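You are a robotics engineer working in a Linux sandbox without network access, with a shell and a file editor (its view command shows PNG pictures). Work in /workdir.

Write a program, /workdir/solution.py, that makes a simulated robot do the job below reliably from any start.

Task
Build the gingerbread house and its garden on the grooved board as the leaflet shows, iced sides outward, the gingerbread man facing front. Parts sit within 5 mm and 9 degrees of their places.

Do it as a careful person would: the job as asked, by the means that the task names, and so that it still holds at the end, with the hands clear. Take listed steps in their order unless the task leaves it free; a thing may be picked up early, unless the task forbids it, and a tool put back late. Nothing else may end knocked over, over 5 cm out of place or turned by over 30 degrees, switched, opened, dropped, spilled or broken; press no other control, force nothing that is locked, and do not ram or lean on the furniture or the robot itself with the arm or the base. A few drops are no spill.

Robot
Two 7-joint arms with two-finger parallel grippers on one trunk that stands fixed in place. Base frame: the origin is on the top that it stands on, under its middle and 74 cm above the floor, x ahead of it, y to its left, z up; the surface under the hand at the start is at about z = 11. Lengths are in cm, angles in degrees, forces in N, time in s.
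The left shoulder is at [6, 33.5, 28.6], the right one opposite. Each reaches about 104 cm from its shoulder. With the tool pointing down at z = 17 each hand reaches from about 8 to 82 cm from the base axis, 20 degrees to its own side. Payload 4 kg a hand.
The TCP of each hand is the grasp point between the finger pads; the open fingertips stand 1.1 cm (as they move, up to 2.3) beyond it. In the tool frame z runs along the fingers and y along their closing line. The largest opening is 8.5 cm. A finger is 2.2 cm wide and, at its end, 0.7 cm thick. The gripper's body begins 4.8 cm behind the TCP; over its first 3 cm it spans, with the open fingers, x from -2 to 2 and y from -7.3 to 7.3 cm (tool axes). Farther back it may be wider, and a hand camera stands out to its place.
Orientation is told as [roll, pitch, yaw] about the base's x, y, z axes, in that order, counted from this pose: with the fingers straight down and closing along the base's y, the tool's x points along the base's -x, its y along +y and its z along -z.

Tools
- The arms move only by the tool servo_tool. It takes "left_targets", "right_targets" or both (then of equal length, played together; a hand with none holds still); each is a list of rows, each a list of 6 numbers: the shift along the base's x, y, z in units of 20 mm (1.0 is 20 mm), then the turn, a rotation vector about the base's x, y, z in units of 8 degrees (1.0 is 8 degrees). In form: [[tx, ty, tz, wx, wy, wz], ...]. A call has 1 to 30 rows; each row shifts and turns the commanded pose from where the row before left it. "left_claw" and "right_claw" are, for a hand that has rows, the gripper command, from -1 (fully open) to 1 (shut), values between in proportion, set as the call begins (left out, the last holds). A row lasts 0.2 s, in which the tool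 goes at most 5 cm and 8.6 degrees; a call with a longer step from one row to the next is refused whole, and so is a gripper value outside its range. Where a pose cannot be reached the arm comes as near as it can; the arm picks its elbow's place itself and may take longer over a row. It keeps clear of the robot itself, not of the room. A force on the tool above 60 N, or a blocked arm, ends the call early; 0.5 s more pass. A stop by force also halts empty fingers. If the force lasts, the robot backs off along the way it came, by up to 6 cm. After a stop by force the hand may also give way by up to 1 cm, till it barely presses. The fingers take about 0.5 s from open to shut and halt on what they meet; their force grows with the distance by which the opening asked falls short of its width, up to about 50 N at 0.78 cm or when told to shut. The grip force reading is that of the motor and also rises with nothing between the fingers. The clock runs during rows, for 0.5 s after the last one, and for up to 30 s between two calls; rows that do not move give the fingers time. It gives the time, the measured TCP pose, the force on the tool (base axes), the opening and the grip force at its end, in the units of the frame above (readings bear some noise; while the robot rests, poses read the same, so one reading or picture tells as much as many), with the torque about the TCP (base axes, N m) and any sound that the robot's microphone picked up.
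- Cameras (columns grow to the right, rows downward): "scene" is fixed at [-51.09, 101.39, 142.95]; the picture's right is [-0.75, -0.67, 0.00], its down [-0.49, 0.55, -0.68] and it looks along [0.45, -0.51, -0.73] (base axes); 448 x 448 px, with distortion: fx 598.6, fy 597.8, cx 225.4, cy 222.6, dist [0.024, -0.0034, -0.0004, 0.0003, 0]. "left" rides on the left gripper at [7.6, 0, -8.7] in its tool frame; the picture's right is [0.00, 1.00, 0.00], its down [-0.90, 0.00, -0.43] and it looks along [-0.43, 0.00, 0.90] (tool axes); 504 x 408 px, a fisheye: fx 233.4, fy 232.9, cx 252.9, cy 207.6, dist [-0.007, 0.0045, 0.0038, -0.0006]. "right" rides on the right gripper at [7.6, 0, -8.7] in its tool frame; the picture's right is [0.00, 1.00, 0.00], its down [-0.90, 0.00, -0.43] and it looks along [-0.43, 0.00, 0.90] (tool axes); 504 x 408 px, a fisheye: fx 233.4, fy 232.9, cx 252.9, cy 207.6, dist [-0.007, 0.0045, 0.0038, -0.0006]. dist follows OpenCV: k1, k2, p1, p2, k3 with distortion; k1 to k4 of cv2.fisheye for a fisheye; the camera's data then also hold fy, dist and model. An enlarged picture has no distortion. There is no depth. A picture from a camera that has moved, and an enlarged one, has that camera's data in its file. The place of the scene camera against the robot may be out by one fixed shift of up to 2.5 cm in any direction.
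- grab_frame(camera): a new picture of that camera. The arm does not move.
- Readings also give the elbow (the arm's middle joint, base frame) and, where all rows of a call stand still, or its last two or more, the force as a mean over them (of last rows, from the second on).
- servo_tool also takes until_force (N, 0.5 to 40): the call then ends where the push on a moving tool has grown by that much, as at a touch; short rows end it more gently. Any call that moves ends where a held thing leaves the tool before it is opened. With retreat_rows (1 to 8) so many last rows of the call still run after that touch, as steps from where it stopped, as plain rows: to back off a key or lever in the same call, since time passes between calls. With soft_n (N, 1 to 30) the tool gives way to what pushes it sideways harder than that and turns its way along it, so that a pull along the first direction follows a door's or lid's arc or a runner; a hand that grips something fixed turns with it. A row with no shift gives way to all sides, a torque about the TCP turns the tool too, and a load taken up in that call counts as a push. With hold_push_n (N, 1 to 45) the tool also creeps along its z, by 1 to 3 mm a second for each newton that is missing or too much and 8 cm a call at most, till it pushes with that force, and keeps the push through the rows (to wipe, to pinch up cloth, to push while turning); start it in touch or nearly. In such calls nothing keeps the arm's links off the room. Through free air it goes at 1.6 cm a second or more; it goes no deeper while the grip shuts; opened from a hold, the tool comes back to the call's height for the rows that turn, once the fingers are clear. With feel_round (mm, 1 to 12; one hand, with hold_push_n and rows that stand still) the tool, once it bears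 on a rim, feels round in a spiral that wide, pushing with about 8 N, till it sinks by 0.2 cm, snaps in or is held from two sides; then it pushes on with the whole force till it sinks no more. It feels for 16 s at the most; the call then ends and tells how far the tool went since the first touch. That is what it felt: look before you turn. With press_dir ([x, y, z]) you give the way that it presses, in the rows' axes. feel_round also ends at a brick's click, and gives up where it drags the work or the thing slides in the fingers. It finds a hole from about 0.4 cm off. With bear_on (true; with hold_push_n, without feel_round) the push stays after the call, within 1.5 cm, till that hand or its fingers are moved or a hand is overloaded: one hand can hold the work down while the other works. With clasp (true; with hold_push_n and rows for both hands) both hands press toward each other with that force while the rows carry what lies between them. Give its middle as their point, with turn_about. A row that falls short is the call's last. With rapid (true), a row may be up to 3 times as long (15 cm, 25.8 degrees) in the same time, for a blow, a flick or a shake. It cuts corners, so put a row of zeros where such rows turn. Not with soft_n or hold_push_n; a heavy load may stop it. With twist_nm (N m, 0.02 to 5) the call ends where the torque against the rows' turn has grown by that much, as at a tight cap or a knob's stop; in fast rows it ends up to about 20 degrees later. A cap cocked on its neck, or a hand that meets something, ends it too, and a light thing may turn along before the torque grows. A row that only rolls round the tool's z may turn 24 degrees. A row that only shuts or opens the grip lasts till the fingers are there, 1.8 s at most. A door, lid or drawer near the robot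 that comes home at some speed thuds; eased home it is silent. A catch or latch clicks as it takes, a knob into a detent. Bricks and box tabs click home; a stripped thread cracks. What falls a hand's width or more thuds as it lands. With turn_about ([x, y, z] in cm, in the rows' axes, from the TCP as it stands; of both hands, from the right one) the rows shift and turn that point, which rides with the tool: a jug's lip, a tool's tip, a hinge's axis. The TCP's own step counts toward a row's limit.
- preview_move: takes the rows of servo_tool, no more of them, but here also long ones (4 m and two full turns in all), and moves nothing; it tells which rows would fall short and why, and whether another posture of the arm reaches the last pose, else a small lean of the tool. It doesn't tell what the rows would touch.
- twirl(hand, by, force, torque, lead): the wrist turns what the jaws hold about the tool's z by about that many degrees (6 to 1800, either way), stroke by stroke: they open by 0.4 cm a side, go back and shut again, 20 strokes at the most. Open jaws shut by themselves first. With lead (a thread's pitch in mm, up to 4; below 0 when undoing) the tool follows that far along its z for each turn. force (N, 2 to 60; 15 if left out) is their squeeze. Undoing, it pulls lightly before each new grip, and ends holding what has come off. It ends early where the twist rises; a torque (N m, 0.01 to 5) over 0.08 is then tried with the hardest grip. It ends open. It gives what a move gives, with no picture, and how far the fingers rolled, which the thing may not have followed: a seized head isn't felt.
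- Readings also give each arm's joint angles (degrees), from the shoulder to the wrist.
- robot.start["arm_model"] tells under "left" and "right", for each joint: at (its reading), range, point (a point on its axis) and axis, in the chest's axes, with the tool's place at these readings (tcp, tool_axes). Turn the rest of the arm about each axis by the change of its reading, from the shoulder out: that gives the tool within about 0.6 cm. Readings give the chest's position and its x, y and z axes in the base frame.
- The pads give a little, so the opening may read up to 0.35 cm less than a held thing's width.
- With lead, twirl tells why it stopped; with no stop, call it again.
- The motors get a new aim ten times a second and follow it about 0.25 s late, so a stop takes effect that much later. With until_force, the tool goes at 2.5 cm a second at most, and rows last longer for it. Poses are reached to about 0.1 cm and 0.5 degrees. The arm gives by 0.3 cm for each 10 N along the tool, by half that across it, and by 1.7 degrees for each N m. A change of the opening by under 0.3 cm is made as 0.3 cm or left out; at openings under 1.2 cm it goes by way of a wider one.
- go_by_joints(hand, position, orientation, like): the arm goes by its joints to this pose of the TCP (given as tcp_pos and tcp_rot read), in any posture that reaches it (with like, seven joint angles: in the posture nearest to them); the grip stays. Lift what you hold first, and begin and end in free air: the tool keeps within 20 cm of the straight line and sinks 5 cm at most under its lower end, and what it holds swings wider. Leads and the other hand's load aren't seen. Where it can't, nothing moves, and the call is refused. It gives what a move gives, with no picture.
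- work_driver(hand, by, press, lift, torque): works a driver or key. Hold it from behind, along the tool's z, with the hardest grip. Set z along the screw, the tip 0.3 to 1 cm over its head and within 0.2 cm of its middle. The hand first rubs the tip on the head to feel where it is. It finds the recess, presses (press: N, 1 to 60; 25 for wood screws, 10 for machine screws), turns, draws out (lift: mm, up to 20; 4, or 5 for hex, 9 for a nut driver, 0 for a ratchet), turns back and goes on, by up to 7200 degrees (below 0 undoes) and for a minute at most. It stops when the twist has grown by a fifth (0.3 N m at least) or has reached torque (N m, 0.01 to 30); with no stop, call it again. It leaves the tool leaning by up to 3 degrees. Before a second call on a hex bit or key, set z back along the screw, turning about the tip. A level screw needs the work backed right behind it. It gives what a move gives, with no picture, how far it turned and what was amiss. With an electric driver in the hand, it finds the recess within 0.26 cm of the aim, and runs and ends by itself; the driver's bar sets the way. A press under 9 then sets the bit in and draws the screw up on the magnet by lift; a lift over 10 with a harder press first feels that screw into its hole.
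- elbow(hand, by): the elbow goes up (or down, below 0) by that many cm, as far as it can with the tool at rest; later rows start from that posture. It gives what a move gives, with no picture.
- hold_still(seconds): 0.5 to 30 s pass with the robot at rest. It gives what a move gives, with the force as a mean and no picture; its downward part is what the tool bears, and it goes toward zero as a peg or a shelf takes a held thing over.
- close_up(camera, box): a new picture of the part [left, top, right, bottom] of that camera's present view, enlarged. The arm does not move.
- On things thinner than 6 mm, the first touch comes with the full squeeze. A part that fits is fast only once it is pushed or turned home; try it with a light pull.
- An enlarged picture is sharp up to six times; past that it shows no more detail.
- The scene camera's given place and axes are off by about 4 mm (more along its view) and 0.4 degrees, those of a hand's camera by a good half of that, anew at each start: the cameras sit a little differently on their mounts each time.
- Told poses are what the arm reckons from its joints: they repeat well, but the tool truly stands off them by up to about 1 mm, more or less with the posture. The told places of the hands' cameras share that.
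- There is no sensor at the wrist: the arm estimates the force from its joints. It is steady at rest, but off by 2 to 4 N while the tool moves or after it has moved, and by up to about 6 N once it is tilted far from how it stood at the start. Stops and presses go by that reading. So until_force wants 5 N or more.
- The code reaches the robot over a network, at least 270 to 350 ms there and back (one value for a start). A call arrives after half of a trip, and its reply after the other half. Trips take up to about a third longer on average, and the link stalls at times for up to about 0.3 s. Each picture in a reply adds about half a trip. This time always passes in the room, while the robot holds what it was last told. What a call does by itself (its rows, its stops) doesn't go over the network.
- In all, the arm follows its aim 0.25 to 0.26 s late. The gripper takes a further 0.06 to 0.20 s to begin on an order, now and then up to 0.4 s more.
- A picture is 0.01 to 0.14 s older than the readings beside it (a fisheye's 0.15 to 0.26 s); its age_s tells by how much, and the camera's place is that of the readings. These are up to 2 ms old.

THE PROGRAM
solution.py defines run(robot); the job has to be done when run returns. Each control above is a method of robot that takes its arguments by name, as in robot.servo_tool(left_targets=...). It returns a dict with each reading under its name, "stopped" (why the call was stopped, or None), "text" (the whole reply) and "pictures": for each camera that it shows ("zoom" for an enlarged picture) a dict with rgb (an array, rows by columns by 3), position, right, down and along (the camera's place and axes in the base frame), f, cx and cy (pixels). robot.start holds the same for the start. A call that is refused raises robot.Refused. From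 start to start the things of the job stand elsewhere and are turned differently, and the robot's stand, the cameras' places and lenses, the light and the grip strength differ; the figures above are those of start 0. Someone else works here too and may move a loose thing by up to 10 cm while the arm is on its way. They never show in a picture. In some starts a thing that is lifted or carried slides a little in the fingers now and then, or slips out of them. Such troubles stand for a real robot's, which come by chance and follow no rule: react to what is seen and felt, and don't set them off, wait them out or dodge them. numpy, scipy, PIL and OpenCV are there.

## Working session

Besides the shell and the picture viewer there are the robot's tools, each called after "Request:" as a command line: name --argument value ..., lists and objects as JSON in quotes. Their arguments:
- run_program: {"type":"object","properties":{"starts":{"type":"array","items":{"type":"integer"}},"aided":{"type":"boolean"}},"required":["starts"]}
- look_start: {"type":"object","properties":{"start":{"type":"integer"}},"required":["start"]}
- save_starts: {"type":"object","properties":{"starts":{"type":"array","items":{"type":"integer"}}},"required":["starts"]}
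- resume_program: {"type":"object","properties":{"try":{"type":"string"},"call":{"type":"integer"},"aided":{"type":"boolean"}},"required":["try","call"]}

Start 0 reads:
time_s: 0.0
left_tcp_pos: [44.14, 12.87, 28.08]
left_tcp_rot: [0.0, 0.0, 0.0]
left_wrist_force: [0.0, 0.0, 0.0]
left_moment: [0.0, 0.0, 0.0]
left_opening: 8.51
left_gripper_force: 0.1
left_joint angles: [4.8, 21.5, -32.6, 88.5, 11.9, 73.5, 141.1]
left_elbow: [21.1, 32.4, 67.88]
right_tcp_pos: [41.09, -81.93, 37.07]
right_tcp_rot: [-0.2, -0.1, 0.0]
right_wrist_force: [0.8, 0.9, 0.7]
right_moment: [-0.09, 0.08, 0.0]
right_opening: 8.51
right_gripper_force: 0.0
right_joint angles: [-45.3, 47.6, 42.7, 25.7, -32.6, 111.6, -116.2]
right_elbow: [27.61, -55.8, 56.61]
chest position: [-0.01, 0.02, 28.58]
chest axes: [[1.0, 0.0004, 0.0], [-0.0004, 1.0, -0.0001], [0.0, 0.0001, 1.0]]
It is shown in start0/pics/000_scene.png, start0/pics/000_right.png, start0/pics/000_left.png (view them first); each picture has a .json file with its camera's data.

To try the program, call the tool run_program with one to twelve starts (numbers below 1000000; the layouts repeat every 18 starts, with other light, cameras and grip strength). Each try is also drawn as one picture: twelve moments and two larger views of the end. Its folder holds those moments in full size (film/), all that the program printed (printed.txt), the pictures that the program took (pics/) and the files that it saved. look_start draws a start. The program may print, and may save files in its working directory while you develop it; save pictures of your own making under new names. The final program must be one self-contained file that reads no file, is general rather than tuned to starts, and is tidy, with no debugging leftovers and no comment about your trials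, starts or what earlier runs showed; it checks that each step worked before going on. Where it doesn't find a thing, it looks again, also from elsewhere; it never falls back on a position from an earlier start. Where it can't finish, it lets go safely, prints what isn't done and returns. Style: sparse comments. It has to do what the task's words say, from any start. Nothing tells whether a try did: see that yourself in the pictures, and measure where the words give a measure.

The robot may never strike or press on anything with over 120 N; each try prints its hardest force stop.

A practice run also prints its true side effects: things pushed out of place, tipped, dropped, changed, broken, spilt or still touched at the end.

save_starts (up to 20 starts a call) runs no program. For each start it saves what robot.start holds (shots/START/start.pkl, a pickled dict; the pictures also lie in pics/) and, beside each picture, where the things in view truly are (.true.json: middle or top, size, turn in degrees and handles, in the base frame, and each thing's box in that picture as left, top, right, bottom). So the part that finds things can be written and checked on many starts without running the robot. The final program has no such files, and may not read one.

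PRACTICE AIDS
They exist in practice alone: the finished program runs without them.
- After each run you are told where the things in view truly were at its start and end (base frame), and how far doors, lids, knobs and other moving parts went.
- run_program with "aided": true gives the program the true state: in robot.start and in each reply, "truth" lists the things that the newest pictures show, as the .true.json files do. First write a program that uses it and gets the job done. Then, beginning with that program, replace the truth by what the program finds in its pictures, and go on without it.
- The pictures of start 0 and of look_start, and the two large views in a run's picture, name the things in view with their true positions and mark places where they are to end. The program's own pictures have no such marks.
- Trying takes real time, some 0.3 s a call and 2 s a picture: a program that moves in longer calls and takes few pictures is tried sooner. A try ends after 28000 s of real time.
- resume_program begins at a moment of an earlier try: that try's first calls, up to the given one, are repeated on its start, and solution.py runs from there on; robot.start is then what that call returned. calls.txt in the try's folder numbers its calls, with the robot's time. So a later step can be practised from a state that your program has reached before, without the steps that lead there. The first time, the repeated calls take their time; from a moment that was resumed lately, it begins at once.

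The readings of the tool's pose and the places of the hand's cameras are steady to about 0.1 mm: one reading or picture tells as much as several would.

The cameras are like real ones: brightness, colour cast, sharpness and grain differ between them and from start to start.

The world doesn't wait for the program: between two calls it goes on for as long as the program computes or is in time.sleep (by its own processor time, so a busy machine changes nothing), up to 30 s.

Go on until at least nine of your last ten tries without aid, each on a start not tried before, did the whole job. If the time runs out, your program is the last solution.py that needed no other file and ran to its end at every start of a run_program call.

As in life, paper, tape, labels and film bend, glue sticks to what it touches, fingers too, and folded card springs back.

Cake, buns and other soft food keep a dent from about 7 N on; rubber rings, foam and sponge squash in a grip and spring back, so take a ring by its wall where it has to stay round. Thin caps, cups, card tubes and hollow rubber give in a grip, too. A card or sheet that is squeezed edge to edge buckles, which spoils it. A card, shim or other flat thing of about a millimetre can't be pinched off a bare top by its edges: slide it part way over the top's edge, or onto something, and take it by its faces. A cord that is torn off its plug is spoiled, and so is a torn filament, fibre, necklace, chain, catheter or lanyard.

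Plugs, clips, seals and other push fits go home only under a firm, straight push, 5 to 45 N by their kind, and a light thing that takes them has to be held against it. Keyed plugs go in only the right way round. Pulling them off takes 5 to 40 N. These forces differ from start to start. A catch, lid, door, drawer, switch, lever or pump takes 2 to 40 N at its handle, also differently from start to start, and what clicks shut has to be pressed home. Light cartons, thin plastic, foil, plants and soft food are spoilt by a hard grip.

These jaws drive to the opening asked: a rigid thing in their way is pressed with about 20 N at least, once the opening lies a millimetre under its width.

```bash
cd /workdir; ls -laR . | head -50; cat start0/pics/*.json; nproc; free -g; python3 -c "import cv2, scipy, numpy; print(cv2.__version__, scipy.__version__, numpy.__version__)"; python3 --version
```

```text
.:
total 16
drwxr-xr-x  4 agent agent 4096 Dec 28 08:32 .
drwxr-xr-x 22 root  root  4096 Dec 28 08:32 ..
drwxr-xr-x  2 agent agent 4096 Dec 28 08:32 pics
drwxr-xr-x  3 agent agent 4096 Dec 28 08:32 start0

./pics:
total 8
drwxr-xr-x 2 agent agent 4096 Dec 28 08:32 .
drwxr-xr-x 4 agent agent 4096 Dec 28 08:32 ..

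./start0:
total 12
drwxr-xr-x 3 agent agent 4096 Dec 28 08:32 .
drwxr-xr-x 4 agent agent 4096 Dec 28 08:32 ..
drwxr-xr-x 2 agent agent 4096 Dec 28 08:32 pics

./start0/pics:
total 976
drwxr-xr-x 2 agent agent   4096 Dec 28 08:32 .
drwxr-xr-x 3 agent agent   4096 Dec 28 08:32 ..
-rw-r--r-- 1 agent agent    269 Jan  1  1970 000_left.json
-rw-r--r-- 1 agent agent 352038 Jan  1  1970 000_left.png
-rw-r--r-- 1 agent agent    268 Jan  1  1970 000_right.json
-rw-r--r-- 1 agent agent 259265 Jan  1  1970 000_right.png
-rw-r--r-- 1 agent agent    276 Jan  1  1970 000_scene.json
-rw-r--r-- 1 agent agent 363359 Jan  1  1970 000_scene.png
{"position": [36.55, 12.81, 36.81], "right": [0.0007, 1.0, -0.001], "down": [0.9025, -0.0002, 0.4308], "along": [0.4308, -0.0012, -0.9025], "f": 233.4, "cx": 252.9, "cy": 207.6, "fy": 232.9, "dist": [-0.007, 0.0045, 0.0038, -0.0006], "model": "fisheye", "age_s": 0.228}{"position": [33.53, -81.84, 45.8], "right": [0.0001, 1.0, -0.005], "down": [0.9018, 0.0021, 0.4322], "along": [0.4322, -0.0046, -0.9017], "f": 233.4, "cx": 252.9, "cy": 207.6, "fy": 232.9, "dist": [-0.007, 0.0045, 0.0038, -0.0006], "model": "fisheye", "age_s": 0.189}{"position": [-51.09, 101.39, 142.95], "right": [-0.7454, -0.6666, 0.0], "down": [-0.4884, 0.5462, -0.6805], "along": [0.4536, -0.5073, -0.7328], "f": 598.6, "cx": 225.4, "cy": 222.6, "fy": 597.8, "dist": [0.024, -0.0034, -0.0004, 0.0003, 0], "model": "radial", "age_s": 0.13}2
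               total        used        free      shared  buff/cache   available
Mem:               3           0           3           0           0           3
Swap:              0           0           0
4.12.0 1.16.1 2.3.5
Python 3.13.15
```

View /workdir/start0/pics/000_scene.png

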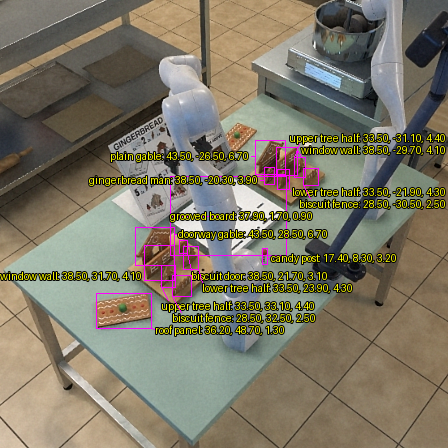

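View /workdir/start0/pics/000_left.png

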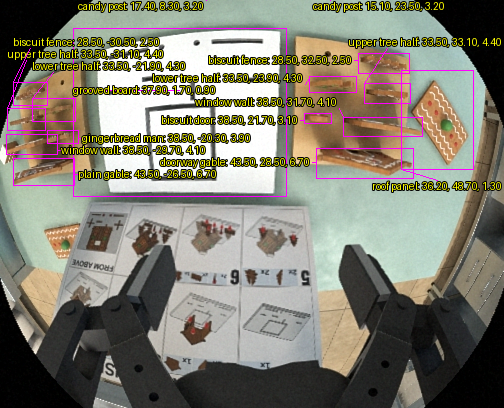

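View /workdir/start0/pics/000_right.png

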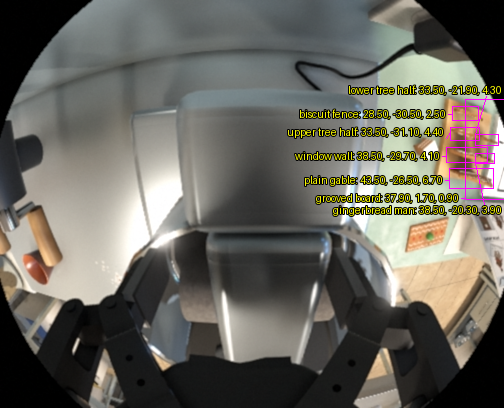

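Request:
save_starts --starts '[0,1,2,3,4,5,6,7,8,9,10,11,12,13,14,15,16,17]'

```text
shots/0: start.pkl, pics/000_scene.true.json, pics/000_right.true.json, pics/000_left.true.json
shots/1: start.pkl, pics/000_scene.true.json, pics/000_right.true.json, pics/000_left.true.json
shots/2: start.pkl, pics/000_scene.true.json, pics/000_right.true.json, pics/000_left.true.json
shots/3: start.pkl, pics/000_scene.true.json, pics/000_right.true.json, pics/000_left.true.json
shots/4: start.pkl, pics/000_scene.true.json, pics/000_right.true.json, pics/000_left.true.json
shots/5: start.pkl, pics/000_scene.true.json, pics/000_right.true.json, pics/000_left.true.json
shots/6: start.pkl, pics/000_scene.true.json, pics/000_right.true.json, pics/000_left.true.json
shots/7: start.pkl, pics/000_scene.true.json, pics/000_right.true.json, pics/000_left.true.json
shots/8: start.pkl, pics/000_scene.true.json, pics/000_right.true.json, pics/000_left.true.json
shots/9: start.pkl, pics/000_scene.true.json, pics/000_right.true.json, pics/000_left.true.json
shots/10: start.pkl, pics/000_scene.true.json, pics/000_right.true.json, pics/000_left.true.json
shots/11: start.pkl, pics/000_scene.true.json, pics/000_right.true.json, pics/000_left.true.json
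shots/12: start.pkl, pics/000_scene.true.json, pics/000_right.true.json, pics/000_left.true.json
shots/13: start.pkl, pics/000_scene.true.json, pics/000_right.true.json, pics/000_left.true.json
shots/14: start.pkl, pics/000_scene.true.json, pics/000_right.true.json, pics/000_left.true.json
shots/15: start.pkl, pics/000_scene.true.json, pics/000_right.true.json, pics/000_left.true.json
shots/16: start.pkl, pics/000_scene.true.json, pics/000_right.true.json, pics/000_left.true.json
shots/17: start.pkl, pics/000_scene.true.json, pics/000_right.true.json, pics/000_left.true.json
```

Request:
look_start --start 1

```text
time_s: 0.0
left_tcp_pos: [42.6, 45.96, 32.82]
left_tcp_rot: [0.0, 0.1, 0.0]
left_wrist_force: [0.0, 0.0, 0.0]
left_moment: [0.0, 0.0, 0.0]
left_opening: 8.51
left_gripper_force: 0.0
left_joint angles: [-1.3, 11.0, 22.7, 90.9, -4.3, 79.0, -155.5]
left_elbow: [14.31, 33.79, 69.81]
right_tcp_pos: [37.6, -0.96, 32.07]
right_tcp_rot: [0.0, -0.1, 0.0]
right_wrist_force: [0.0, 0.0, 0.0]
right_moment: [0.0, 0.0, 0.0]
right_opening: 8.51
right_gripper_force: 0.0
right_joint angles: [43.8, 19.5, -2.1, 80.1, 0.7, 80.4, 134.1]
right_elbow: [16.5, -23.69, 68.31]
chest position: [-0.01, 0.01, 28.57]
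chest axes: [[1.0, 0.0, 0.0], [0.0, 1.0, 0.0], [0.0, 0.0, 1.0]]
pictures: runs/002_start1/pics/000_scene.png, runs/002_start1/pics/000_right.png, runs/002_start1/pics/000_left.png
```

```bash
cd /workdir; ls shots/0 shots/0/pics; cat shots/0/pics/000_scene.true.json; echo; cat shots/0/pics/000_left.true.json; python3 -c "
import pickle
s=pickle.load(open('shots/0/start.pkl','rb'))
for k,v in s.items():
    if k=='pictures':
        for c,p in v.items(): print(c,{a:(b if a!='rgb' else b.shape) for a,b in p.items()})
    else: print(k,v)
"
```

```text
shots/0:
pics
start.pkl

shots/0/pics:
000_left.json
000_left.png
000_left.true.json
000_right.json
000_right.png
000_right.true.json
000_scene.json
000_scene.png
000_scene.true.json
{"time_s": 0.0, "things": [{"name": "grooved board", "centre": [37.9, 1.7, 0.9], "size": [29.0, 25.0, 1.8], "yaw": -91.0, "tilt": 0, "foot_top_z": [0.0, 1.8], "box": [170, 176, 286, 255]}, {"name": "doorway gable", "centre": [43.5, 28.5, 6.7], "size": [15.6, 0.7, 12.5], "yaw": -90.0, "tilt": 0, "foot_top_z": [0.4, 12.9], "box": [135, 227, 174, 265]}, {"name": "plain gable", "centre": [43.5, -26.5, 6.7], "size": [15.6, 0.7, 12.5], "yaw": -90.0, "tilt": 0, "foot_top_z": [0.4, 12.9], "box": [255, 140, 285, 174]}, {"name": "biscuit door", "centre": [38.5, 21.7, 3.1], "size": [2.8, 0.7, 5.3], "yaw": -90.0, "tilt": 0, "foot_top_z": [0.4, 5.7], "box": [179, 240, 187, 253]}, {"name": "gingerbread man", "centre": [38.5, -20.3, 3.9], "size": [4.6, 0.7, 7.0], "yaw": -90.0, "tilt": 0, "foot_top_z": [0.4, 7.4], "box": [264, 167, 274, 184]}, {"name": "window wall", "centre": [38.5, 31.7, 4.1], "size": [10.5, 0.7, 7.4], "yaw": -90.0, "tilt": 0, "foot_top_z": [0.4, 7.8], "box": [144, 245, 174, 280]}, {"name": "lower tree half", "centre": [33.5, 23.9, 4.3], "size":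 [6.2, 0.7, 7.8], "yaw": -90.0, "tilt": 0, "foot_top_z": [0.4, 8.2], "box": [183, 246, 198, 269]}, {"name": "upper tree half", "centre": [33.5, 33.1, 4.4], "size": [6.2, 0.7, 8.0], "yaw": -90.0, "tilt": 0, "foot_top_z": [0.4, 8.4], "box": [161, 265, 175, 287]}, {"name": "biscuit fence", "centre": [28.5, 32.5, 2.5], "size": [7.2, 0.7, 4.2], "yaw": -90.0, "tilt": 0, "foot_top_z": [0.4, 4.6], "box": [172, 275, 191, 296]}, {"name": "candy post", "centre": [15.1, 23.5, 3.2], "size": [1.7, 1.7, 6.3], "yaw": -112.0, "tilt": 0, "foot_top_z": [0.0, 6.3]}, {"name": "window wall", "centre": [38.5, -29.7, 4.1], "size": [10.5, 0.7, 7.4], "yaw": -90.0, "tilt": 0, "foot_top_z": [0.4, 7.8], "box": [276, 147, 297, 175]}, {"name": "lower tree half", "centre": [33.5, -21.9, 4.3], "size": [6.2, 0.7, 7.8], "yaw": -90.0, "tilt": 0, "foot_top_z": [0.4, 8.2], "box": [277, 169, 289, 189]}, {"name": "upper tree half", "centre": [33.5, -31.1, 4.4], "size": [6.2, 0.7, 8.0], "yaw": -90.0, "tilt": 0, "foot_top_z": [0.4, 8.4], "box": [294, 157, 305, 177]}, {"name": "biscuit fence", "centre": [28.5, -30.5, 2.5], "size": [7.2, 0.7, 4.2], "yaw": -90.0, "tilt": 0, "foot_top_z": [0.4, 4.6], "box": [303, 168, 318, 185]}, {"name": "candy post", "centre": [17.4, 8.3, 3.2], "size": [1.7, 1.7, 6.3], "yaw": 29.0, "tilt": 0, "foot_top_z": [0.0, 6.3], "box": [262, 248, 267, 264]}, {"name": "roof panel", "centre": [36.2, 48.7, 1.3], "size": [8.7, 15.0, 2.6], "yaw": -36.0, "tilt": 0, "foot_top_z": [0.0, 2.6], "box": [96, 293, 151, 328]}]}
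{"time_s": 0.0, "things": [{"name": "grooved board", "centre": [37.9, 1.7, 0.9], "size": [29.0, 25.0, 1.8], "yaw": -91.0, "tilt": 0, "foot_top_z": [0.0, 1.8], "box": [73, 28, 286, 196]}, {"name": "doorway gable", "centre": [43.5, 28.5, 6.7], "size": [15.6, 0.7, 12.5], "yaw": -90.0, "tilt": 0, "foot_top_z": [0.4, 12.9], "box": [316, 148, 413, 178]}, {"name": "plain gable", "centre": [43.5, -26.5, 6.7], "size": [15.6, 0.7, 12.5], "yaw": -90.0, "tilt": 0, "foot_top_z": [0.4, 12.9], "box": [13, 158, 74, 185]}, {"name": "biscuit door", "centre": [38.5, 21.7, 3.1], "size": [2.8, 0.7, 5.3], "yaw": -90.0, "tilt": 0, "foot_top_z": [0.4, 5.7], "box": [304, 113, 331, 123]}, {"name": "gingerbread man", "centre": [38.5, -20.3, 3.9], "size": [4.6, 0.7, 7.0], "yaw": -90.0, "tilt": 0, "foot_top_z": [0.4, 7.4], "box": [47, 130, 78, 143]}, {"name": "window wall", "centre": [38.5, 31.7, 4.1], "size": [10.5, 0.7, 7.4], "yaw": -90.0, "tilt": 0, "foot_top_z": [0.4, 7.8], "box": [343, 117, 422, 136]}, {"name": "lower tree half", "centre": [33.5, 23.9, 4.3], "size": [6.2, 0.7, 7.8], "yaw": -90.0, "tilt": 0, "foot_top_z": [0.4, 8.2], "box": [309, 76, 356, 92]}, {"name": "upper tree half", "centre": [33.5, 33.1, 4.4], "size": [6.2, 0.7, 8.0], "yaw": -90.0, "tilt": 0, "foot_top_z": [0.4, 8.4], "box": [364, 83, 410, 103]}, {"name": "biscuit fence", "centre": [28.5, 32.5, 2.5], "size": [7.2, 0.7, 4.2], "yaw": -90.0, "tilt": 0, "foot_top_z": [0.4, 4.6], "box": [358, 53, 409, 73]}, {"name": "candy post", "centre": [15.1, 23.5, 3.2], "size": [1.7, 1.7, 6.3], "yaw": -112.0, "tilt": 0, "foot_top_z": [0.0, 6.3], "box": [313, -42, 348, -10]}, {"name": "window wall", "centre": [38.5, -29.7, 4.1], "size": [10.5, 0.7, 7.4], "yaw": -90.0, "tilt": 0, "foot_top_z": [0.4, 7.8], "box": [6, 134, 57, 154]}, {"name":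 "lower tree half", "centre": [33.5, -21.9, 4.3], "size": [6.2, 0.7, 7.8], "yaw": -90.0, "tilt": 0, "foot_top_z": [0.4, 8.2], "box": [32, 98, 75, 121]}, {"name": "upper tree half", "centre": [33.5, -31.1, 4.4], "size": [6.2, 0.7, 8.0], "yaw": -90.0, "tilt": 0, "foot_top_z": [0.4, 8.4], "box": [7, 108, 45, 130]}, {"name": "biscuit fence", "centre": [28.5, -30.5, 2.5], "size": [7.2, 0.7, 4.2], "yaw": -90.0, "tilt": 0, "foot_top_z": [0.4, 4.6], "box": [13, 82, 47, 105]}, {"name": "candy post", "centre": [17.4, 8.3, 3.2], "size": [1.7, 1.7, 6.3], "yaw": 29.0, "tilt": 0, "foot_top_z": [0.0, 6.3], "box": [210, -33, 230, -8]}, {"name": "roof panel", "centre": [36.2, 48.7, 1.3], "size": [8.7, 15.0, 2.6], "yaw": -36.0, "tilt": 0, "foot_top_z": [0.0, 2.6], "box": [401, 70, 473, 169]}]}stopped None
text time_s: 0.0
left_tcp_pos: [44.14, 12.87, 28.08]
left_tcp_rot: [0.0, 0.0, 0.0]
left_wrist_force: [0.0, 0.0, 0.0]
left_moment: [0.0, 0.0, 0.0]
left_opening: 8.51
left_gripper_force: 0.1
left_joint angles: [4.8, 21.5, -32.6, 88.5, 11.9, 73.5, 141.1]
left_elbow: [21.1, 32.4, 67.88]
right_tcp_pos: [41.09, -81.93, 37.07]
right_tcp_rot: [-0.2, -0.1, 0.0]
right_wrist_force: [0.8, 0.9, 0.7]
right_moment: [-0.09, 0.08, 0.0]
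right_opening: 8.51
right_gripper_force: 0.0
right_joint angles: [-45.3, 47.6, 42.7, 25.7, -32.6, 111.6, -116.2]
right_elbow: [27.61, -55.8, 56.61]
chest position: [-0.01, 0.02, 28.58]
chest axes: [[1.0, 0.0004, 0.0], [-0.0004, 1.0, -0.0001], [0.0, 0.0001, 1.0]]
time_s 0.0
left_tcp_pos [44.14, 12.87, 28.08]
left_tcp_rot [0.0, 0.0, 0.0]
left_wrist_force [0.0, 0.0, 0.0]
left_moment [0.0, 0.0, 0.0]
left_opening 8.51
left_gripper_force 0.1
left_joint angles [4.8, 21.5, -32.6, 88.5, 11.9, 73.5, 141.1]
left_elbow [21.1, 32.4, 67.88]
right_tcp_pos [41.09, -81.93, 37.07]
right_tcp_rot [-0.2, -0.1, 0.0]
right_wrist_force [0.8, 0.9, 0.7]
right_moment [-0.09, 0.08, 0.0]
right_opening 8.51
right_gripper_force 0.0
right_joint angles [-45.3, 47.6, 42.7, 25.7, -32.6, 111.6, -116.2]
right_elbow [27.61, -55.8, 56.61]
chest position [-0.01, 0.02, 28.58]
chest axes [[1.0, 0.0004, 0.0], [-0.0004, 1.0, -0.0001], [0.0, 0.0001, 1.0]]
scene {'position': array([-51.09, 101.39, 142.95]), 'right': array([-0.7454, -0.6666,  0.    ]), 'down': array([-0.4884,  0.5462, -0.6805]), 'along': array([ 0.4536, -0.5073, -0.7328]), 'f': 598.6, 'cx': 225.4, 'cy': 222.6, 'fy': 597.8, 'dist': array([ 0.024 , -0.0034, -0.0004,  0.0003,  0.    ]), 'model': 'radial', 'age_s': 0.13, 'rgb': (448, 448, 3)}
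right {'position': array([ 33.53, -81.84,  45.8 ]), 'right': array([ 1.e-04,  1.e+00, -5.e-03]), 'down': array([0.9018, 0.0021, 0.4322]), 'along': array([ 0.4322, -0.0046, -0.9017]), 'f': 233.4, 'cx': 252.9, 'cy': 207.6, 'fy': 232.9, 'dist': array([-0.007 ,  0.0045,  0.0038, -0.0006]), 'model': 'fisheye', 'age_s': 0.189, 'rgb': (408, 504, 3)}
left {'position': array([36.55, 12.81, 36.81]), 'right': array([ 7.e-04,  1.e+00, -1.e-03]), 'down': array([ 9.025e-01, -2.000e-04,  4.308e-01]), 'along': array([ 0.4308, -0.0012, -0.9025]), 'f': 233.4, 'cx': 252.9, 'cy': 207.6, 'fy': 232.9, 'dist': array([-0.007 ,  0.0045,  0.0038, -0.0006]), 'model': 'fisheye', 'age_s': 0.228, 'rgb': (408, 504, 3)}
arm_model {'left': {'at': [4.82, 21.5, -32.59, 88.46, 11.87, 73.52, 141.07], 'range': [[-175.0, 175.0], [-126.0, 126.0], [-175.0, 175.0], [2.0, 145.0], [-175.0, 175.0], [-117.0, 117.0], [-175.0, 175.0]], 'point': [[6.0, 33.0, -12.83], [6.05, 33.53, 0.01], [13.78, 33.52, 19.58], [21.1, 32.36, 39.28], [36.28, 19.28, 33.49], [44.16, 12.87, 30.48], [44.15, 12.86, 13.74]], 'axis': [[0.0, 0.0001, -1.0], [0.0841, 0.9965, 0.0001], [0.3653, -0.0309, 0.9304], [0.5703, 0.7974, -0.1974], [0.7453, -0.6033, -0.2838], [0.6291, 0.7773, -0.0002], [-0.0002, 0.0, -1.0]], 'slides': [False, False, False, False, False, False, False], 'tcp': [44.14, 12.86, -0.47], 'tool_axes': [[-1.0, 0.001, 0.0002], [0.001, 1.0, 0.0], [-0.0002, 0.0, -1.0]]}, 'right': {'at': [-45.3, 47.6, 42.69, 25.69, -32.59, 111.63, -116.24], 'range': [[-175.0, 175.0], [-126.0, 126.0], [-175.0, 175.0], [2.0, 145.0], [-175.0, 175.0], [-117.0, 117.0], [-175.0, 175.0]], 'point': [[6.0, -33.0, -12.84], [5.62, -33.38, 0.0], [16.09, -44.87, 14.19], [27.56, -55.79, 28.05], [36.65, -73.02, 35.49], [41.01, -81.83, 39.44], [41.04, -81.89, 22.69]], 'axis':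 [[0.0, -0.0001, 1.0], [0.7107, 0.7034, 0.0001], [-0.5195, 0.5249, -0.6743], [0.844, 0.1921, -0.5007], [-0.4103, 0.8325, -0.3723], [0.8971, 0.4418, -0.001], [-0.0009, 0.0041, 1.0]], 'slides': [False, False, False, False, False, False, False], 'tcp': [41.06, -81.95, 8.49], 'tool_axes': [[-1.0, 0.0004, -0.0009], [0.0004, 1.0, -0.0041], [0.0009, -0.0041, -1.0]]}}
```

View /workdir/runs/002_start1/pics/000_scene.png

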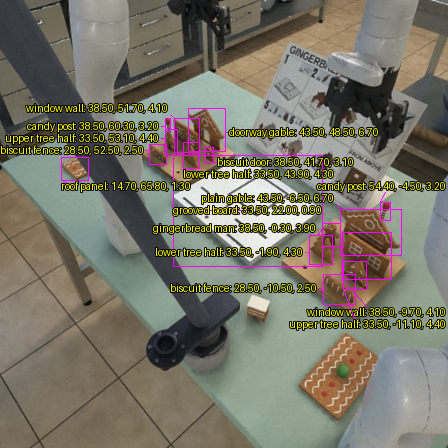

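View /workdir/runs/002_start1/pics/000_right.png

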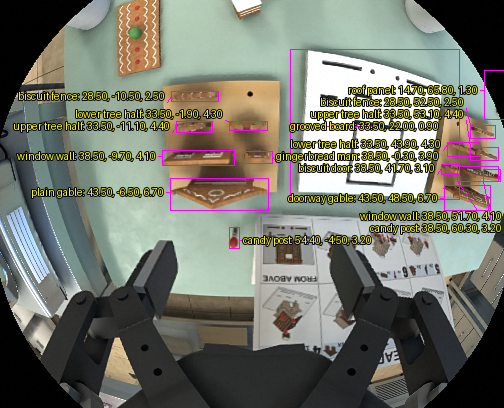

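```bash
cd /workdir; mkdir -p dev; cat > dev/survey.py <<'E'
import pickle, json, numpy as np, cv2
ims={'scene':[], 'left':[], 'right':[]}
for i in range(18):
    s=pickle.load(open(f'shots/{i}/start.pkl','rb'))
    T={}
    for c in ims:
        ims[c].append(s['pictures'][c]['rgb'])
        for t in json.load(open(f'shots/{i}/pics/000_{c}.true.json'))['things']:
            T[(t['name'],tuple(t['centre']))]=t
    print('---',i,'L',s['left_tcp_pos'],s['left_tcp_rot'],'R',s['right_tcp_pos'],s['right_tcp_rot'],'cam',s['pictures']['scene']['position'], 'chest',s['chest position'])
    for k in sorted(T):
        t=T[k]
        if t['name'] in('grooved board','roof panel','candy post','doorway gable','plain gable') or 'tree' not in t['name'] and t['name'] not in ('window wall','biscuit fence','biscuit door','gingerbread man'): print('   ',t['name'],t['centre'],t['yaw'],t['size'])
for c in ims:
    for j in range(2):
        a=ims[c][j*9:j*9+9]
        m=np.vstack([np.hstack(a[k*3:k*3+3]) for k in range(3)])
        cv2.imwrite(f'dev/m_{c}{j}.png',m[...,::-1])
E
python3 dev/survey.py
```

```text
--- 0 L [44.14, 12.87, 28.08] [0.0, 0.0, 0.0] R [41.09, -81.93, 37.07] [-0.2, -0.1, 0.0] cam [-51.09 101.39 142.95] chest [-0.01, 0.02, 28.58]
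    candy post [15.1, 23.5, 3.2] -112.0 [1.7, 1.7, 6.3]
    candy post [17.4, 8.3, 3.2] 29.0 [1.7, 1.7, 6.3]
    doorway gable [43.5, 28.5, 6.7] -90.0 [15.6, 0.7, 12.5]
    grooved board [37.9, 1.7, 0.9] -91.0 [29.0, 25.0, 1.8]
    plain gable [43.5, -26.5, 6.7] -90.0 [15.6, 0.7, 12.5]
    roof panel [36.2, 48.7, 1.3] -36.0 [8.7, 15.0, 2.6]
--- 1 L [42.6, 45.96, 32.82] [0.0, 0.1, 0.0] R [37.6, -0.96, 32.07] [0.0, -0.1, 0.0] cam [-23.54 -33.49  79.17] chest [-0.01, 0.01, 28.57]
    candy post [38.5, 60.3, 3.2] 134.0 [1.7, 1.7, 6.3]
    candy post [54.4, -4.5, 3.2] 85.0 [1.7, 1.7, 6.3]
    doorway gable [43.5, 48.5, 6.7] -90.0 [15.6, 0.7, 12.5]
    grooved board [33.5, 22.0, 0.9] -92.0 [29.0, 25.0, 1.8]
    plain gable [43.5, -6.5, 6.7] -90.0 [15.6, 0.7, 12.5]
    roof panel [14.7, 65.8, 1.3] -90.0 [8.7, 15.0, 2.6]
--- 2 L [43.24, 15.5, 27.15] [-0.1, 0.0, 0.1] R [43.05, -16.19, 30.36] [0.0, -0.1, 0.0] cam [-31.57  86.83 117.51] chest [0.03, 0.02, 28.57]
    candy post [15.9, 28.7, 3.2] -32.0 [1.7, 1.7, 6.3]
    candy post [51.8, -10.9, 3.2] -47.0 [1.7, 1.7, 6.3]
    doorway gable [38.5, 38.5, 6.7] -90.0 [15.6, 0.7, 12.5]
    grooved board [30.0, 8.5, 0.9] -88.0 [29.0, 25.0, 1.8]
    plain gable [38.5, -16.5, 6.7] -90.0 [15.6, 0.7, 12.5]
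    roof panel [17.9, 59.1, 1.3] 146.0 [8.7, 15.0, 2.6]
--- 3 L [43.54, 14.67, 33.19] [0.1, 0.0, -0.1] R [50.39, -20.18, 24.71] [0.0, 0.0, 0.2] cam [-11.87  97.04  42.5 ] chest [-0.01, -0.01, 28.59]
    candy post [45.9, 28.2, 3.2] -32.0 [1.7, 1.7, 6.3]
    candy post [55.7, -16.7, 3.2] -8.0 [1.7, 1.7, 6.3]
    doorway gable [43.5, 38.5, 6.7] -90.0 [15.6, 0.7, 12.5]
    grooved board [33.6, 9.1, 0.9] -88.0 [29.0, 25.0, 1.8]
    plain gable [43.5, -16.5, 6.7] -90.0 [15.6, 0.7, 12.5]
    roof panel [33.7, 59.6, 1.3] 75.0 [8.7, 15.0, 2.6]
--- 4 L [41.25, 20.32, 32.25] [0.0, 0.0, 0.1] R [43.78, -14.17, 31.71] [0.0, 0.0, 0.0] cam [-74.12 106.52 131.53] chest [-0.01, 0.01, 28.56]
    candy post [15.6, 46.3, 3.2] -4.0 [1.7, 1.7, 6.3]
    candy post [31.3, -6.1, 3.2] -27.0 [1.7, 1.7, 6.3]
    doorway gable [43.5, 38.5, 6.7] -90.0 [15.6, 0.7, 12.5]
    grooved board [33.6, 13.5, 0.9] -90.0 [29.0, 25.0, 1.8]
    plain gable [43.5, -16.5, 6.7] -90.0 [15.6, 0.7, 12.5]
    roof panel [36.0, 61.5, 1.3] -15.0 [8.7, 15.0, 2.6]
--- 5 L [49.56, 22.31, 29.55] [0.0, 0.0, 0.1] R [49.13, -23.23, 31.21] [0.0, 0.0, 0.0] cam [-14.46  55.88 100.94] chest [-0.02, 0.01, 28.59]
    candy post [14.5, -14.1, 3.2] -88.0 [1.7, 1.7, 6.3]
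    candy post [42.4, 48.9, 3.2] -118.0 [1.7, 1.7, 6.3]
    doorway gable [43.5, 38.5, 6.7] -90.0 [15.6, 0.7, 12.5]
    grooved board [32.6, 12.4, 0.9] -84.0 [29.0, 25.0, 1.8]
    plain gable [43.5, -16.5, 6.7] -90.0 [15.6, 0.7, 12.5]
    roof panel [39.2, 61.2, 1.3] 44.0 [8.7, 15.0, 2.6]
--- 6 L [54.34, 2.77, 30.96] [0.0, -0.1, 0.0] R [46.9, -56.27, 25.36] [0.2, 0.1, 0.0] cam [-47.94 -96.28  88.96] chest [-0.02, -0.01, 28.56]
    candy post [37.3, 24.1, 3.2] 34.0 [1.7, 1.7, 6.3]
    candy post [55.6, -36.1, 3.2] 45.0 [1.7, 1.7, 6.3]
    doorway gable [33.5, 28.5, 6.7] -90.0 [15.6, 0.7, 12.5]
    grooved board [25.0, -0.6, 0.9] -90.0 [29.0, 25.0, 1.8]
    plain gable [33.5, -26.5, 6.7] -90.0 [15.6, 0.7, 12.5]
    roof panel [11.2, 47.3, 1.3] -120.0 [8.7, 15.0, 2.6]
--- 7 L [45.33, -7.73, 32.71] [0.0, 0.0, 0.0] R [39.85, -59.44, 29.71] [0.0, 0.0, 0.0] cam [ -63.76 -127.77  114.32] chest [-0.01, 0.0, 28.56]
    candy post [34.3, -25.1, 3.2] 109.0 [1.7, 1.7, 6.3]
    doorway gable [28.5, 23.5, 6.7] -90.0 [15.6, 0.7, 12.5]
    grooved board [21.3, -6.1, 0.9] -89.0 [29.0, 25.0, 1.8]
    plain gable [28.5, -31.5, 6.7] -90.0 [15.6, 0.7, 12.5]
    roof panel [32.8, 43.2, 1.3] 102.0 [8.7, 15.0, 2.6]
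    roof panel [42.3, -47.9, 1.3] -85.0 [8.7, 15.0, 2.6]
--- 8 L [49.18, 23.02, 25.32] [-0.1, 0.0, 0.0] R [42.88, -16.62, 28.63] [0.0, -0.1, 0.1] cam [-46.69 114.36 139.31] chest [0.0, 0.01, 28.58]
    candy post [15.5, 39.8, 3.2] 168.0 [1.7, 1.7, 6.3]
    candy post [21.4, -9.0, 3.2] 32.0 [1.7, 1.7, 6.3]
    doorway gable [43.5, 38.5, 6.7] -90.0 [15.6, 0.7, 12.5]
    grooved board [33.7, 8.8, 0.9] -90.0 [29.0, 25.0, 1.8]
    plain gable [43.5, -16.5, 6.7] -90.0 [15.6, 0.7, 12.5]
    roof panel [27.4, 60.8, 1.3] -65.0 [8.7, 15.0, 2.6]
--- 9 L [42.97, 16.53, 34.06] [-0.1, -0.1, 0.0] R [43.49, -14.88, 33.48] [0.0, 0.0, 0.0] cam [ -8.54 119.64  82.94] chest [0.01, -0.01, 28.58]
    candy post [47.3, -7.2, 3.2] 42.0 [1.7, 1.7, 6.3]
    candy post [53.0, 41.1, 3.2] 45.0 [1.7, 1.7, 6.3]
    doorway gable [43.5, 38.5, 6.7] -90.0 [15.6, 0.7, 12.5]
    grooved board [37.5, 11.2, 0.9] -94.0 [29.0, 25.0, 1.8]
    plain gable [43.5, -16.5, 6.7] -90.0 [15.6, 0.7, 12.5]
    roof panel [14.4, 48.8, 1.3] 145.0 [8.7, 15.0, 2.6]
--- 10 L [37.6, -0.74, 27.3] [0.0, 0.0, 0.0] R [41.06, -35.76, 33.04] [-0.1, -0.2, 0.0] cam [-45.5  -96.02 148.43] chest [-0.0, 0.01, 28.58]
    candy post [11.8, -13.0, 3.2] -120.0 [1.7, 1.7, 6.3]
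    candy post [42.3, 21.9, 3.2] -157.0 [1.7, 1.7, 6.3]
    doorway gable [38.5, 28.5, 6.7] -90.0 [15.6, 0.7, 12.5]
    grooved board [32.7, 0.8, 0.9] -95.0 [29.0, 25.0, 1.8]
    plain gable [38.5, -26.5, 6.7] -90.0 [15.6, 0.7, 12.5]
    roof panel [33.4, 47.0, 1.3] -111.0 [8.7, 15.0, 2.6]
--- 11 L [51.7, 16.8, 25.86] [0.0, 0.0, 0.0] R [46.6, -28.01, 34.04] [0.0, -0.1, 0.0] cam [-16.39 -45.74  96.72] chest [-0.0, -0.01, 28.56]
    candy post [43.1, -34.5, 3.2] 72.0 [1.7, 1.7, 6.3]
    candy post [50.4, 37.4, 3.2] 50.0 [1.7, 1.7, 6.3]
    doorway gable [43.5, 33.5, 6.7] -90.0 [15.6, 0.7, 12.5]
    grooved board [37.4, 6.7, 0.9] -97.0 [29.0, 25.0, 1.8]
    plain gable [43.5, -21.5, 6.7] -90.0 [15.6, 0.7, 12.5]
    roof panel [21.0, 53.2, 1.3] 104.0 [8.7, 15.0, 2.6]
--- 12 L [53.72, 8.18, 33.57] [0.0, 0.0, 0.0] R [42.81, -33.51, 30.16] [0.0, -0.1, 0.0] cam [ -1.44 -37.59  97.03] chest [-0.0, -0.0, 28.59]
    candy post [40.6, -40.4, 3.2] 158.0 [1.7, 1.7, 6.3]
    candy post [44.5, 42.3, 3.2] -58.0 [1.7, 1.7, 6.3]
    doorway gable [43.5, 28.5, 6.7] -90.0 [15.6, 0.7, 12.5]
    grooved board [32.5, 2.3, 0.9] -85.0 [29.0, 25.0, 1.8]
    plain gable [43.5, -26.5, 6.7] -90.0 [15.6, 0.7, 12.5]
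    roof panel [26.4, 51.4, 1.3] 23.0 [8.7, 15.0, 2.6]
--- 13 L [54.25, -3.37, 33.96] [0.1, 0.0, 0.0] R [41.39, -42.71, 28.67] [0.0, 0.0, 0.0] cam [-19.27  37.05 107.04] chest [0.03, 0.0, 28.57]
    candy post [20.6, -53.4, 3.2] -99.0 [1.7, 1.7, 6.3]
    candy post [44.6, 9.1, 3.2] -26.0 [1.7, 1.7, 6.3]
    doorway gable [38.5, 23.5, 6.7] -90.0 [15.6, 0.7, 12.5]
    grooved board [28.7, -3.5, 0.9] -91.0 [29.0, 25.0, 1.8]
    plain gable [38.5, -31.5, 6.7] -90.0 [15.6, 0.7, 12.5]
    roof panel [20.8, 43.7, 1.3] 158.0 [8.7, 15.0, 2.6]
--- 14 L [37.49, -3.08, 27.22] [0.0, 0.0, 0.0] R [39.84, -46.14, 33.12] [0.0, 0.0, 0.0] cam [-7.45 -0.96 79.27] chest [-0.01, -0.0, 28.58]
    candy post [20.9, 12.7, 3.2] 96.0 [1.7, 1.7, 6.3]
    candy post [28.9, -42.1, 3.2] 132.0 [1.7, 1.7, 6.3]
    doorway gable [28.5, 23.5, 6.7] -90.0 [15.6, 0.7, 12.5]
    grooved board [21.2, -4.8, 0.9] -88.0 [29.0, 25.0, 1.8]
    plain gable [28.5, -31.5, 6.7] -90.0 [15.6, 0.7, 12.5]
    roof panel [21.1, 45.4, 1.3] -112.0 [8.7, 15.0, 2.6]
--- 15 L [46.1, 28.92, 29.22] [0.1, -0.2, 0.0] R [44.44, -11.51, 32.68] [0.0, -0.2, 0.3] cam [-13.8  -33.18 100.63] chest [0.03, -0.0, 28.58]
    candy post [9.0, 19.0, 3.2] -46.0 [1.7, 1.7, 6.3]
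    candy post [19.4, 59.4, 3.2] -174.0 [1.7, 1.7, 6.3]
    doorway gable [38.5, 43.5, 6.7] -90.0 [15.6, 0.7, 12.5]
    grooved board [33.3, 16.3, 0.9] -93.0 [29.0, 25.0, 1.8]
    plain gable [38.5, -11.5, 6.7] -90.0 [15.6, 0.7, 12.5]
    roof panel [6.2, 47.5, 1.3] 155.0 [8.7, 15.0, 2.6]
--- 16 L [45.37, -7.51, 34.88] [0.0, 0.0, 0.0] R [46.47, -48.54, 29.08] [0.0, 0.0, 0.0] cam [ -54.98 -131.26  113.45] chest [-0.01, 0.01, 28.58]
    candy post [21.7, -25.1, 3.2] 42.0 [1.7, 1.7, 6.3]
    candy post [55.6, 22.1, 3.2] 136.0 [1.7, 1.7, 6.3]
    doorway gable [43.5, 18.5, 6.7] -90.0 [15.6, 0.7, 12.5]
    grooved board [37.9, -9.7, 0.9] -91.0 [29.0, 25.0, 1.8]
    plain gable [43.5, -36.5, 6.7] -90.0 [15.6, 0.7, 12.5]
    roof panel [21.9, 36.3, 1.3] -79.0 [8.7, 15.0, 2.6]
--- 17 L [53.67, 8.36, 29.77] [0.0, 0.0, 0.1] R [46.16, -28.76, 27.79] [0.0, -0.1, 0.0] cam [-49.42  96.54  94.24] chest [0.02, -0.01, 28.58]
    candy post [15.7, -10.6, 3.2] -159.0 [1.7, 1.7, 6.3]
    candy post [51.3, 35.7, 3.2] 56.0 [1.7, 1.7, 6.3]
    doorway gable [38.5, 33.5, 6.7] -90.0 [15.6, 0.7, 12.5]
    grooved board [32.3, 5.1, 0.9] -96.0 [29.0, 25.0, 1.8]
    plain gable [38.5, -21.5, 6.7] -90.0 [15.6, 0.7, 12.5]
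    roof panel [43.6, 54.2, 1.3] 46.0 [8.7, 15.0, 2.6]
```

View /workdir/dev/m_scene0.png

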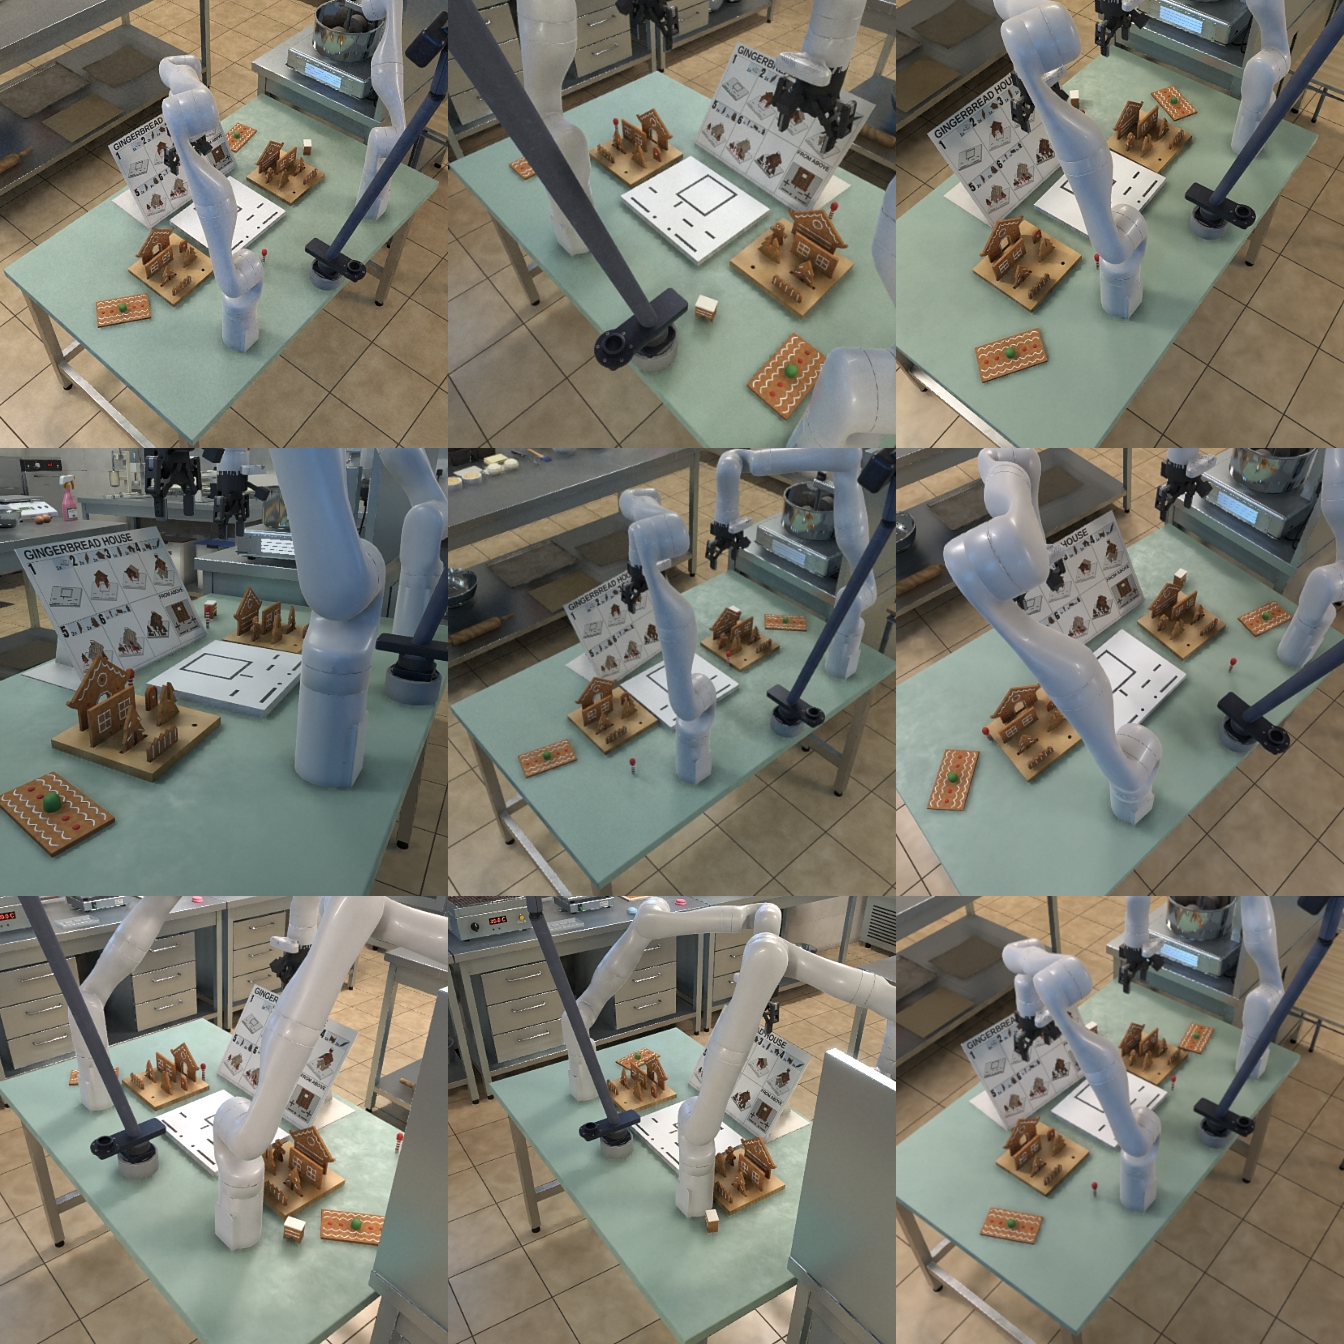

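View /workdir/dev/m_scene1.png

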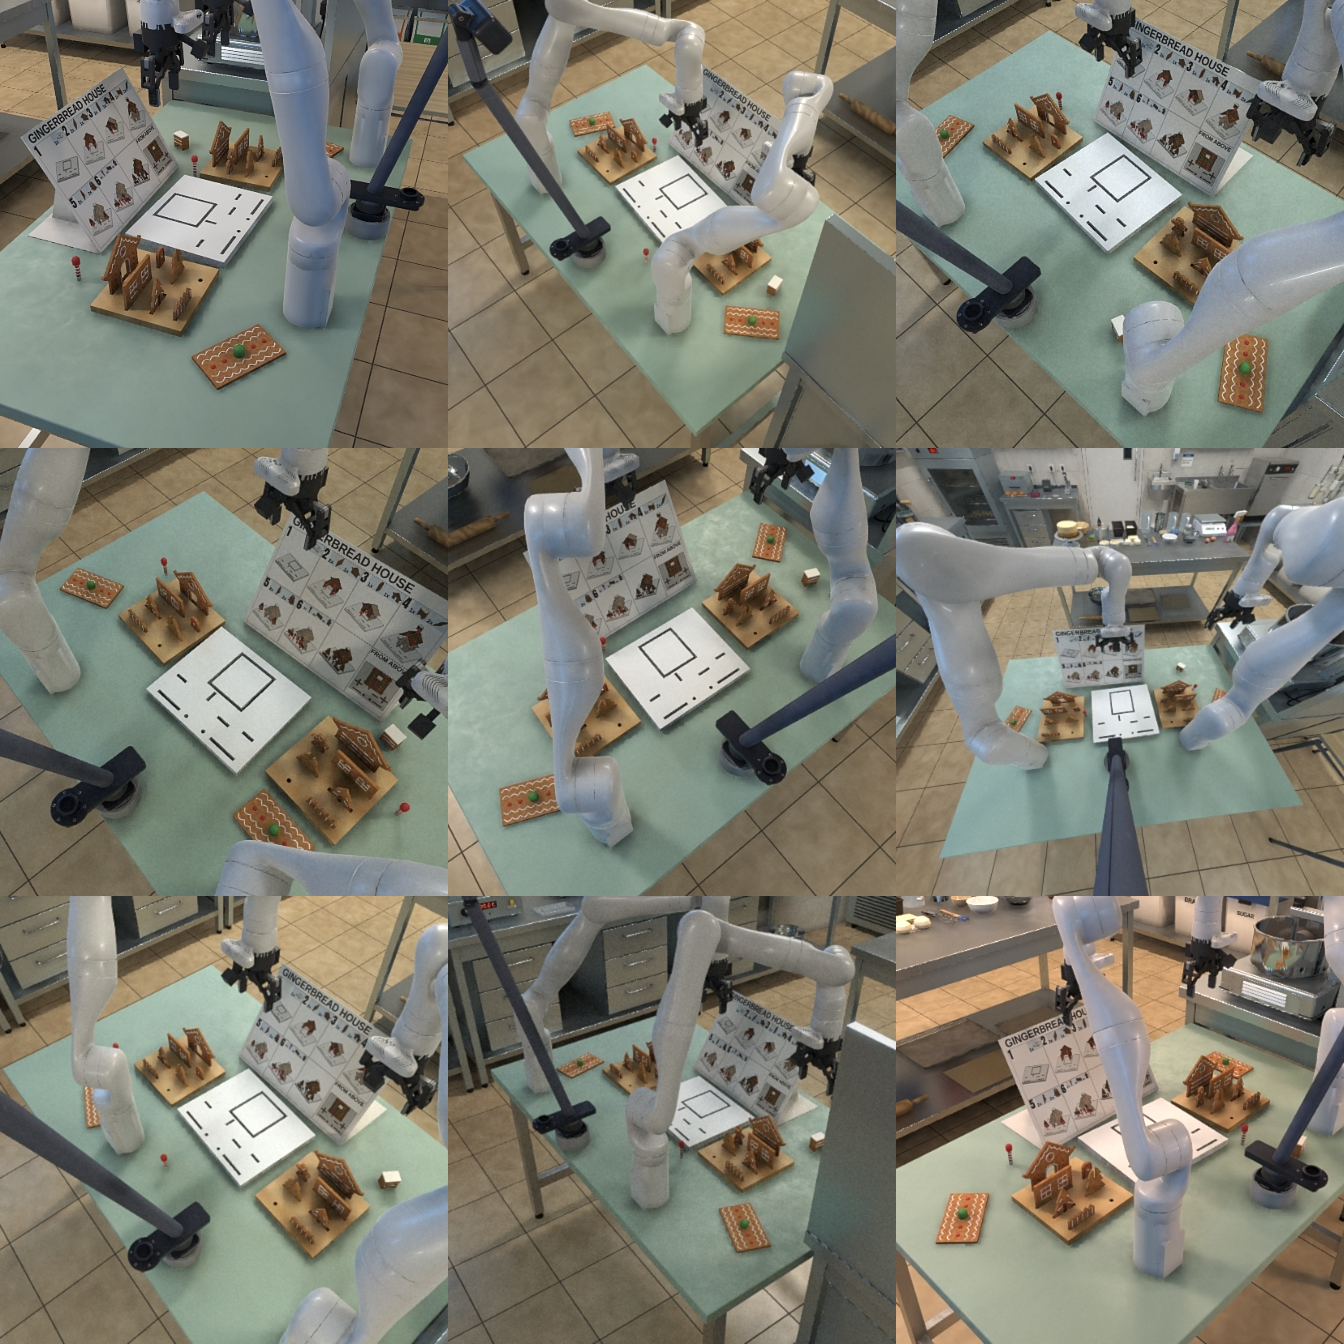

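```bash
cd /workdir; cat > solution.py <<'E'
import numpy as np, time
from scipy.spatial.transform import Rotation as Rot
def run(robot):
    s=robot.start
    print(s.get('truth'))
    def move(hand,p,rpy=(0,0,0)):
        nonlocal s
        p0=np.array(s[hand+'_tcp_pos']); R0=Rot.from_euler('xyz',s[hand+'_tcp_rot'],degrees=True)
        R1=Rot.from_euler('xyz',rpy,degrees=True)
        d=np.array(p)-p0; w=np.degrees((R1*R0.inv()).as_rotvec())
        n=int(max(np.linalg.norm(d)/4,np.linalg.norm(w)/8))+1
        s=robot.servo_tool(**{hand+'_targets':[list(d/2/n)+list(w/8/n)]*n})
        print(s['text']); print(s.keys(), s['pictures'].keys())
    move('left',[30,10,32],(0,-35,0))
    r=robot.grab_frame(camera='left'); print(r['text'], r.keys())
    for box in ([100,60,400,360],[252,100,392,240],[112,100,252,240],[252,200,392,340],[112,200,252,340]):
        r=robot.close_up(camera='left',box=box); print(r['text'], {k:(v if k!='rgb' else v.shape) for k,v in r['pictures']['zoom'].items()})
    for box in ([200,20,380,200],[200,30,290,120],[280,60,370,150],[200,90,290,180],[270,110,360,200],[130,120,290,280],[80,80,190,190],[230,190,370,330]):
        r=robot.close_up(camera='scene',box=box); print(r['text'], {k:(v if k!='rgb' else v.shape) for k,v in r['pictures']['zoom'].items()})
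E
```

```text
(no output)
```

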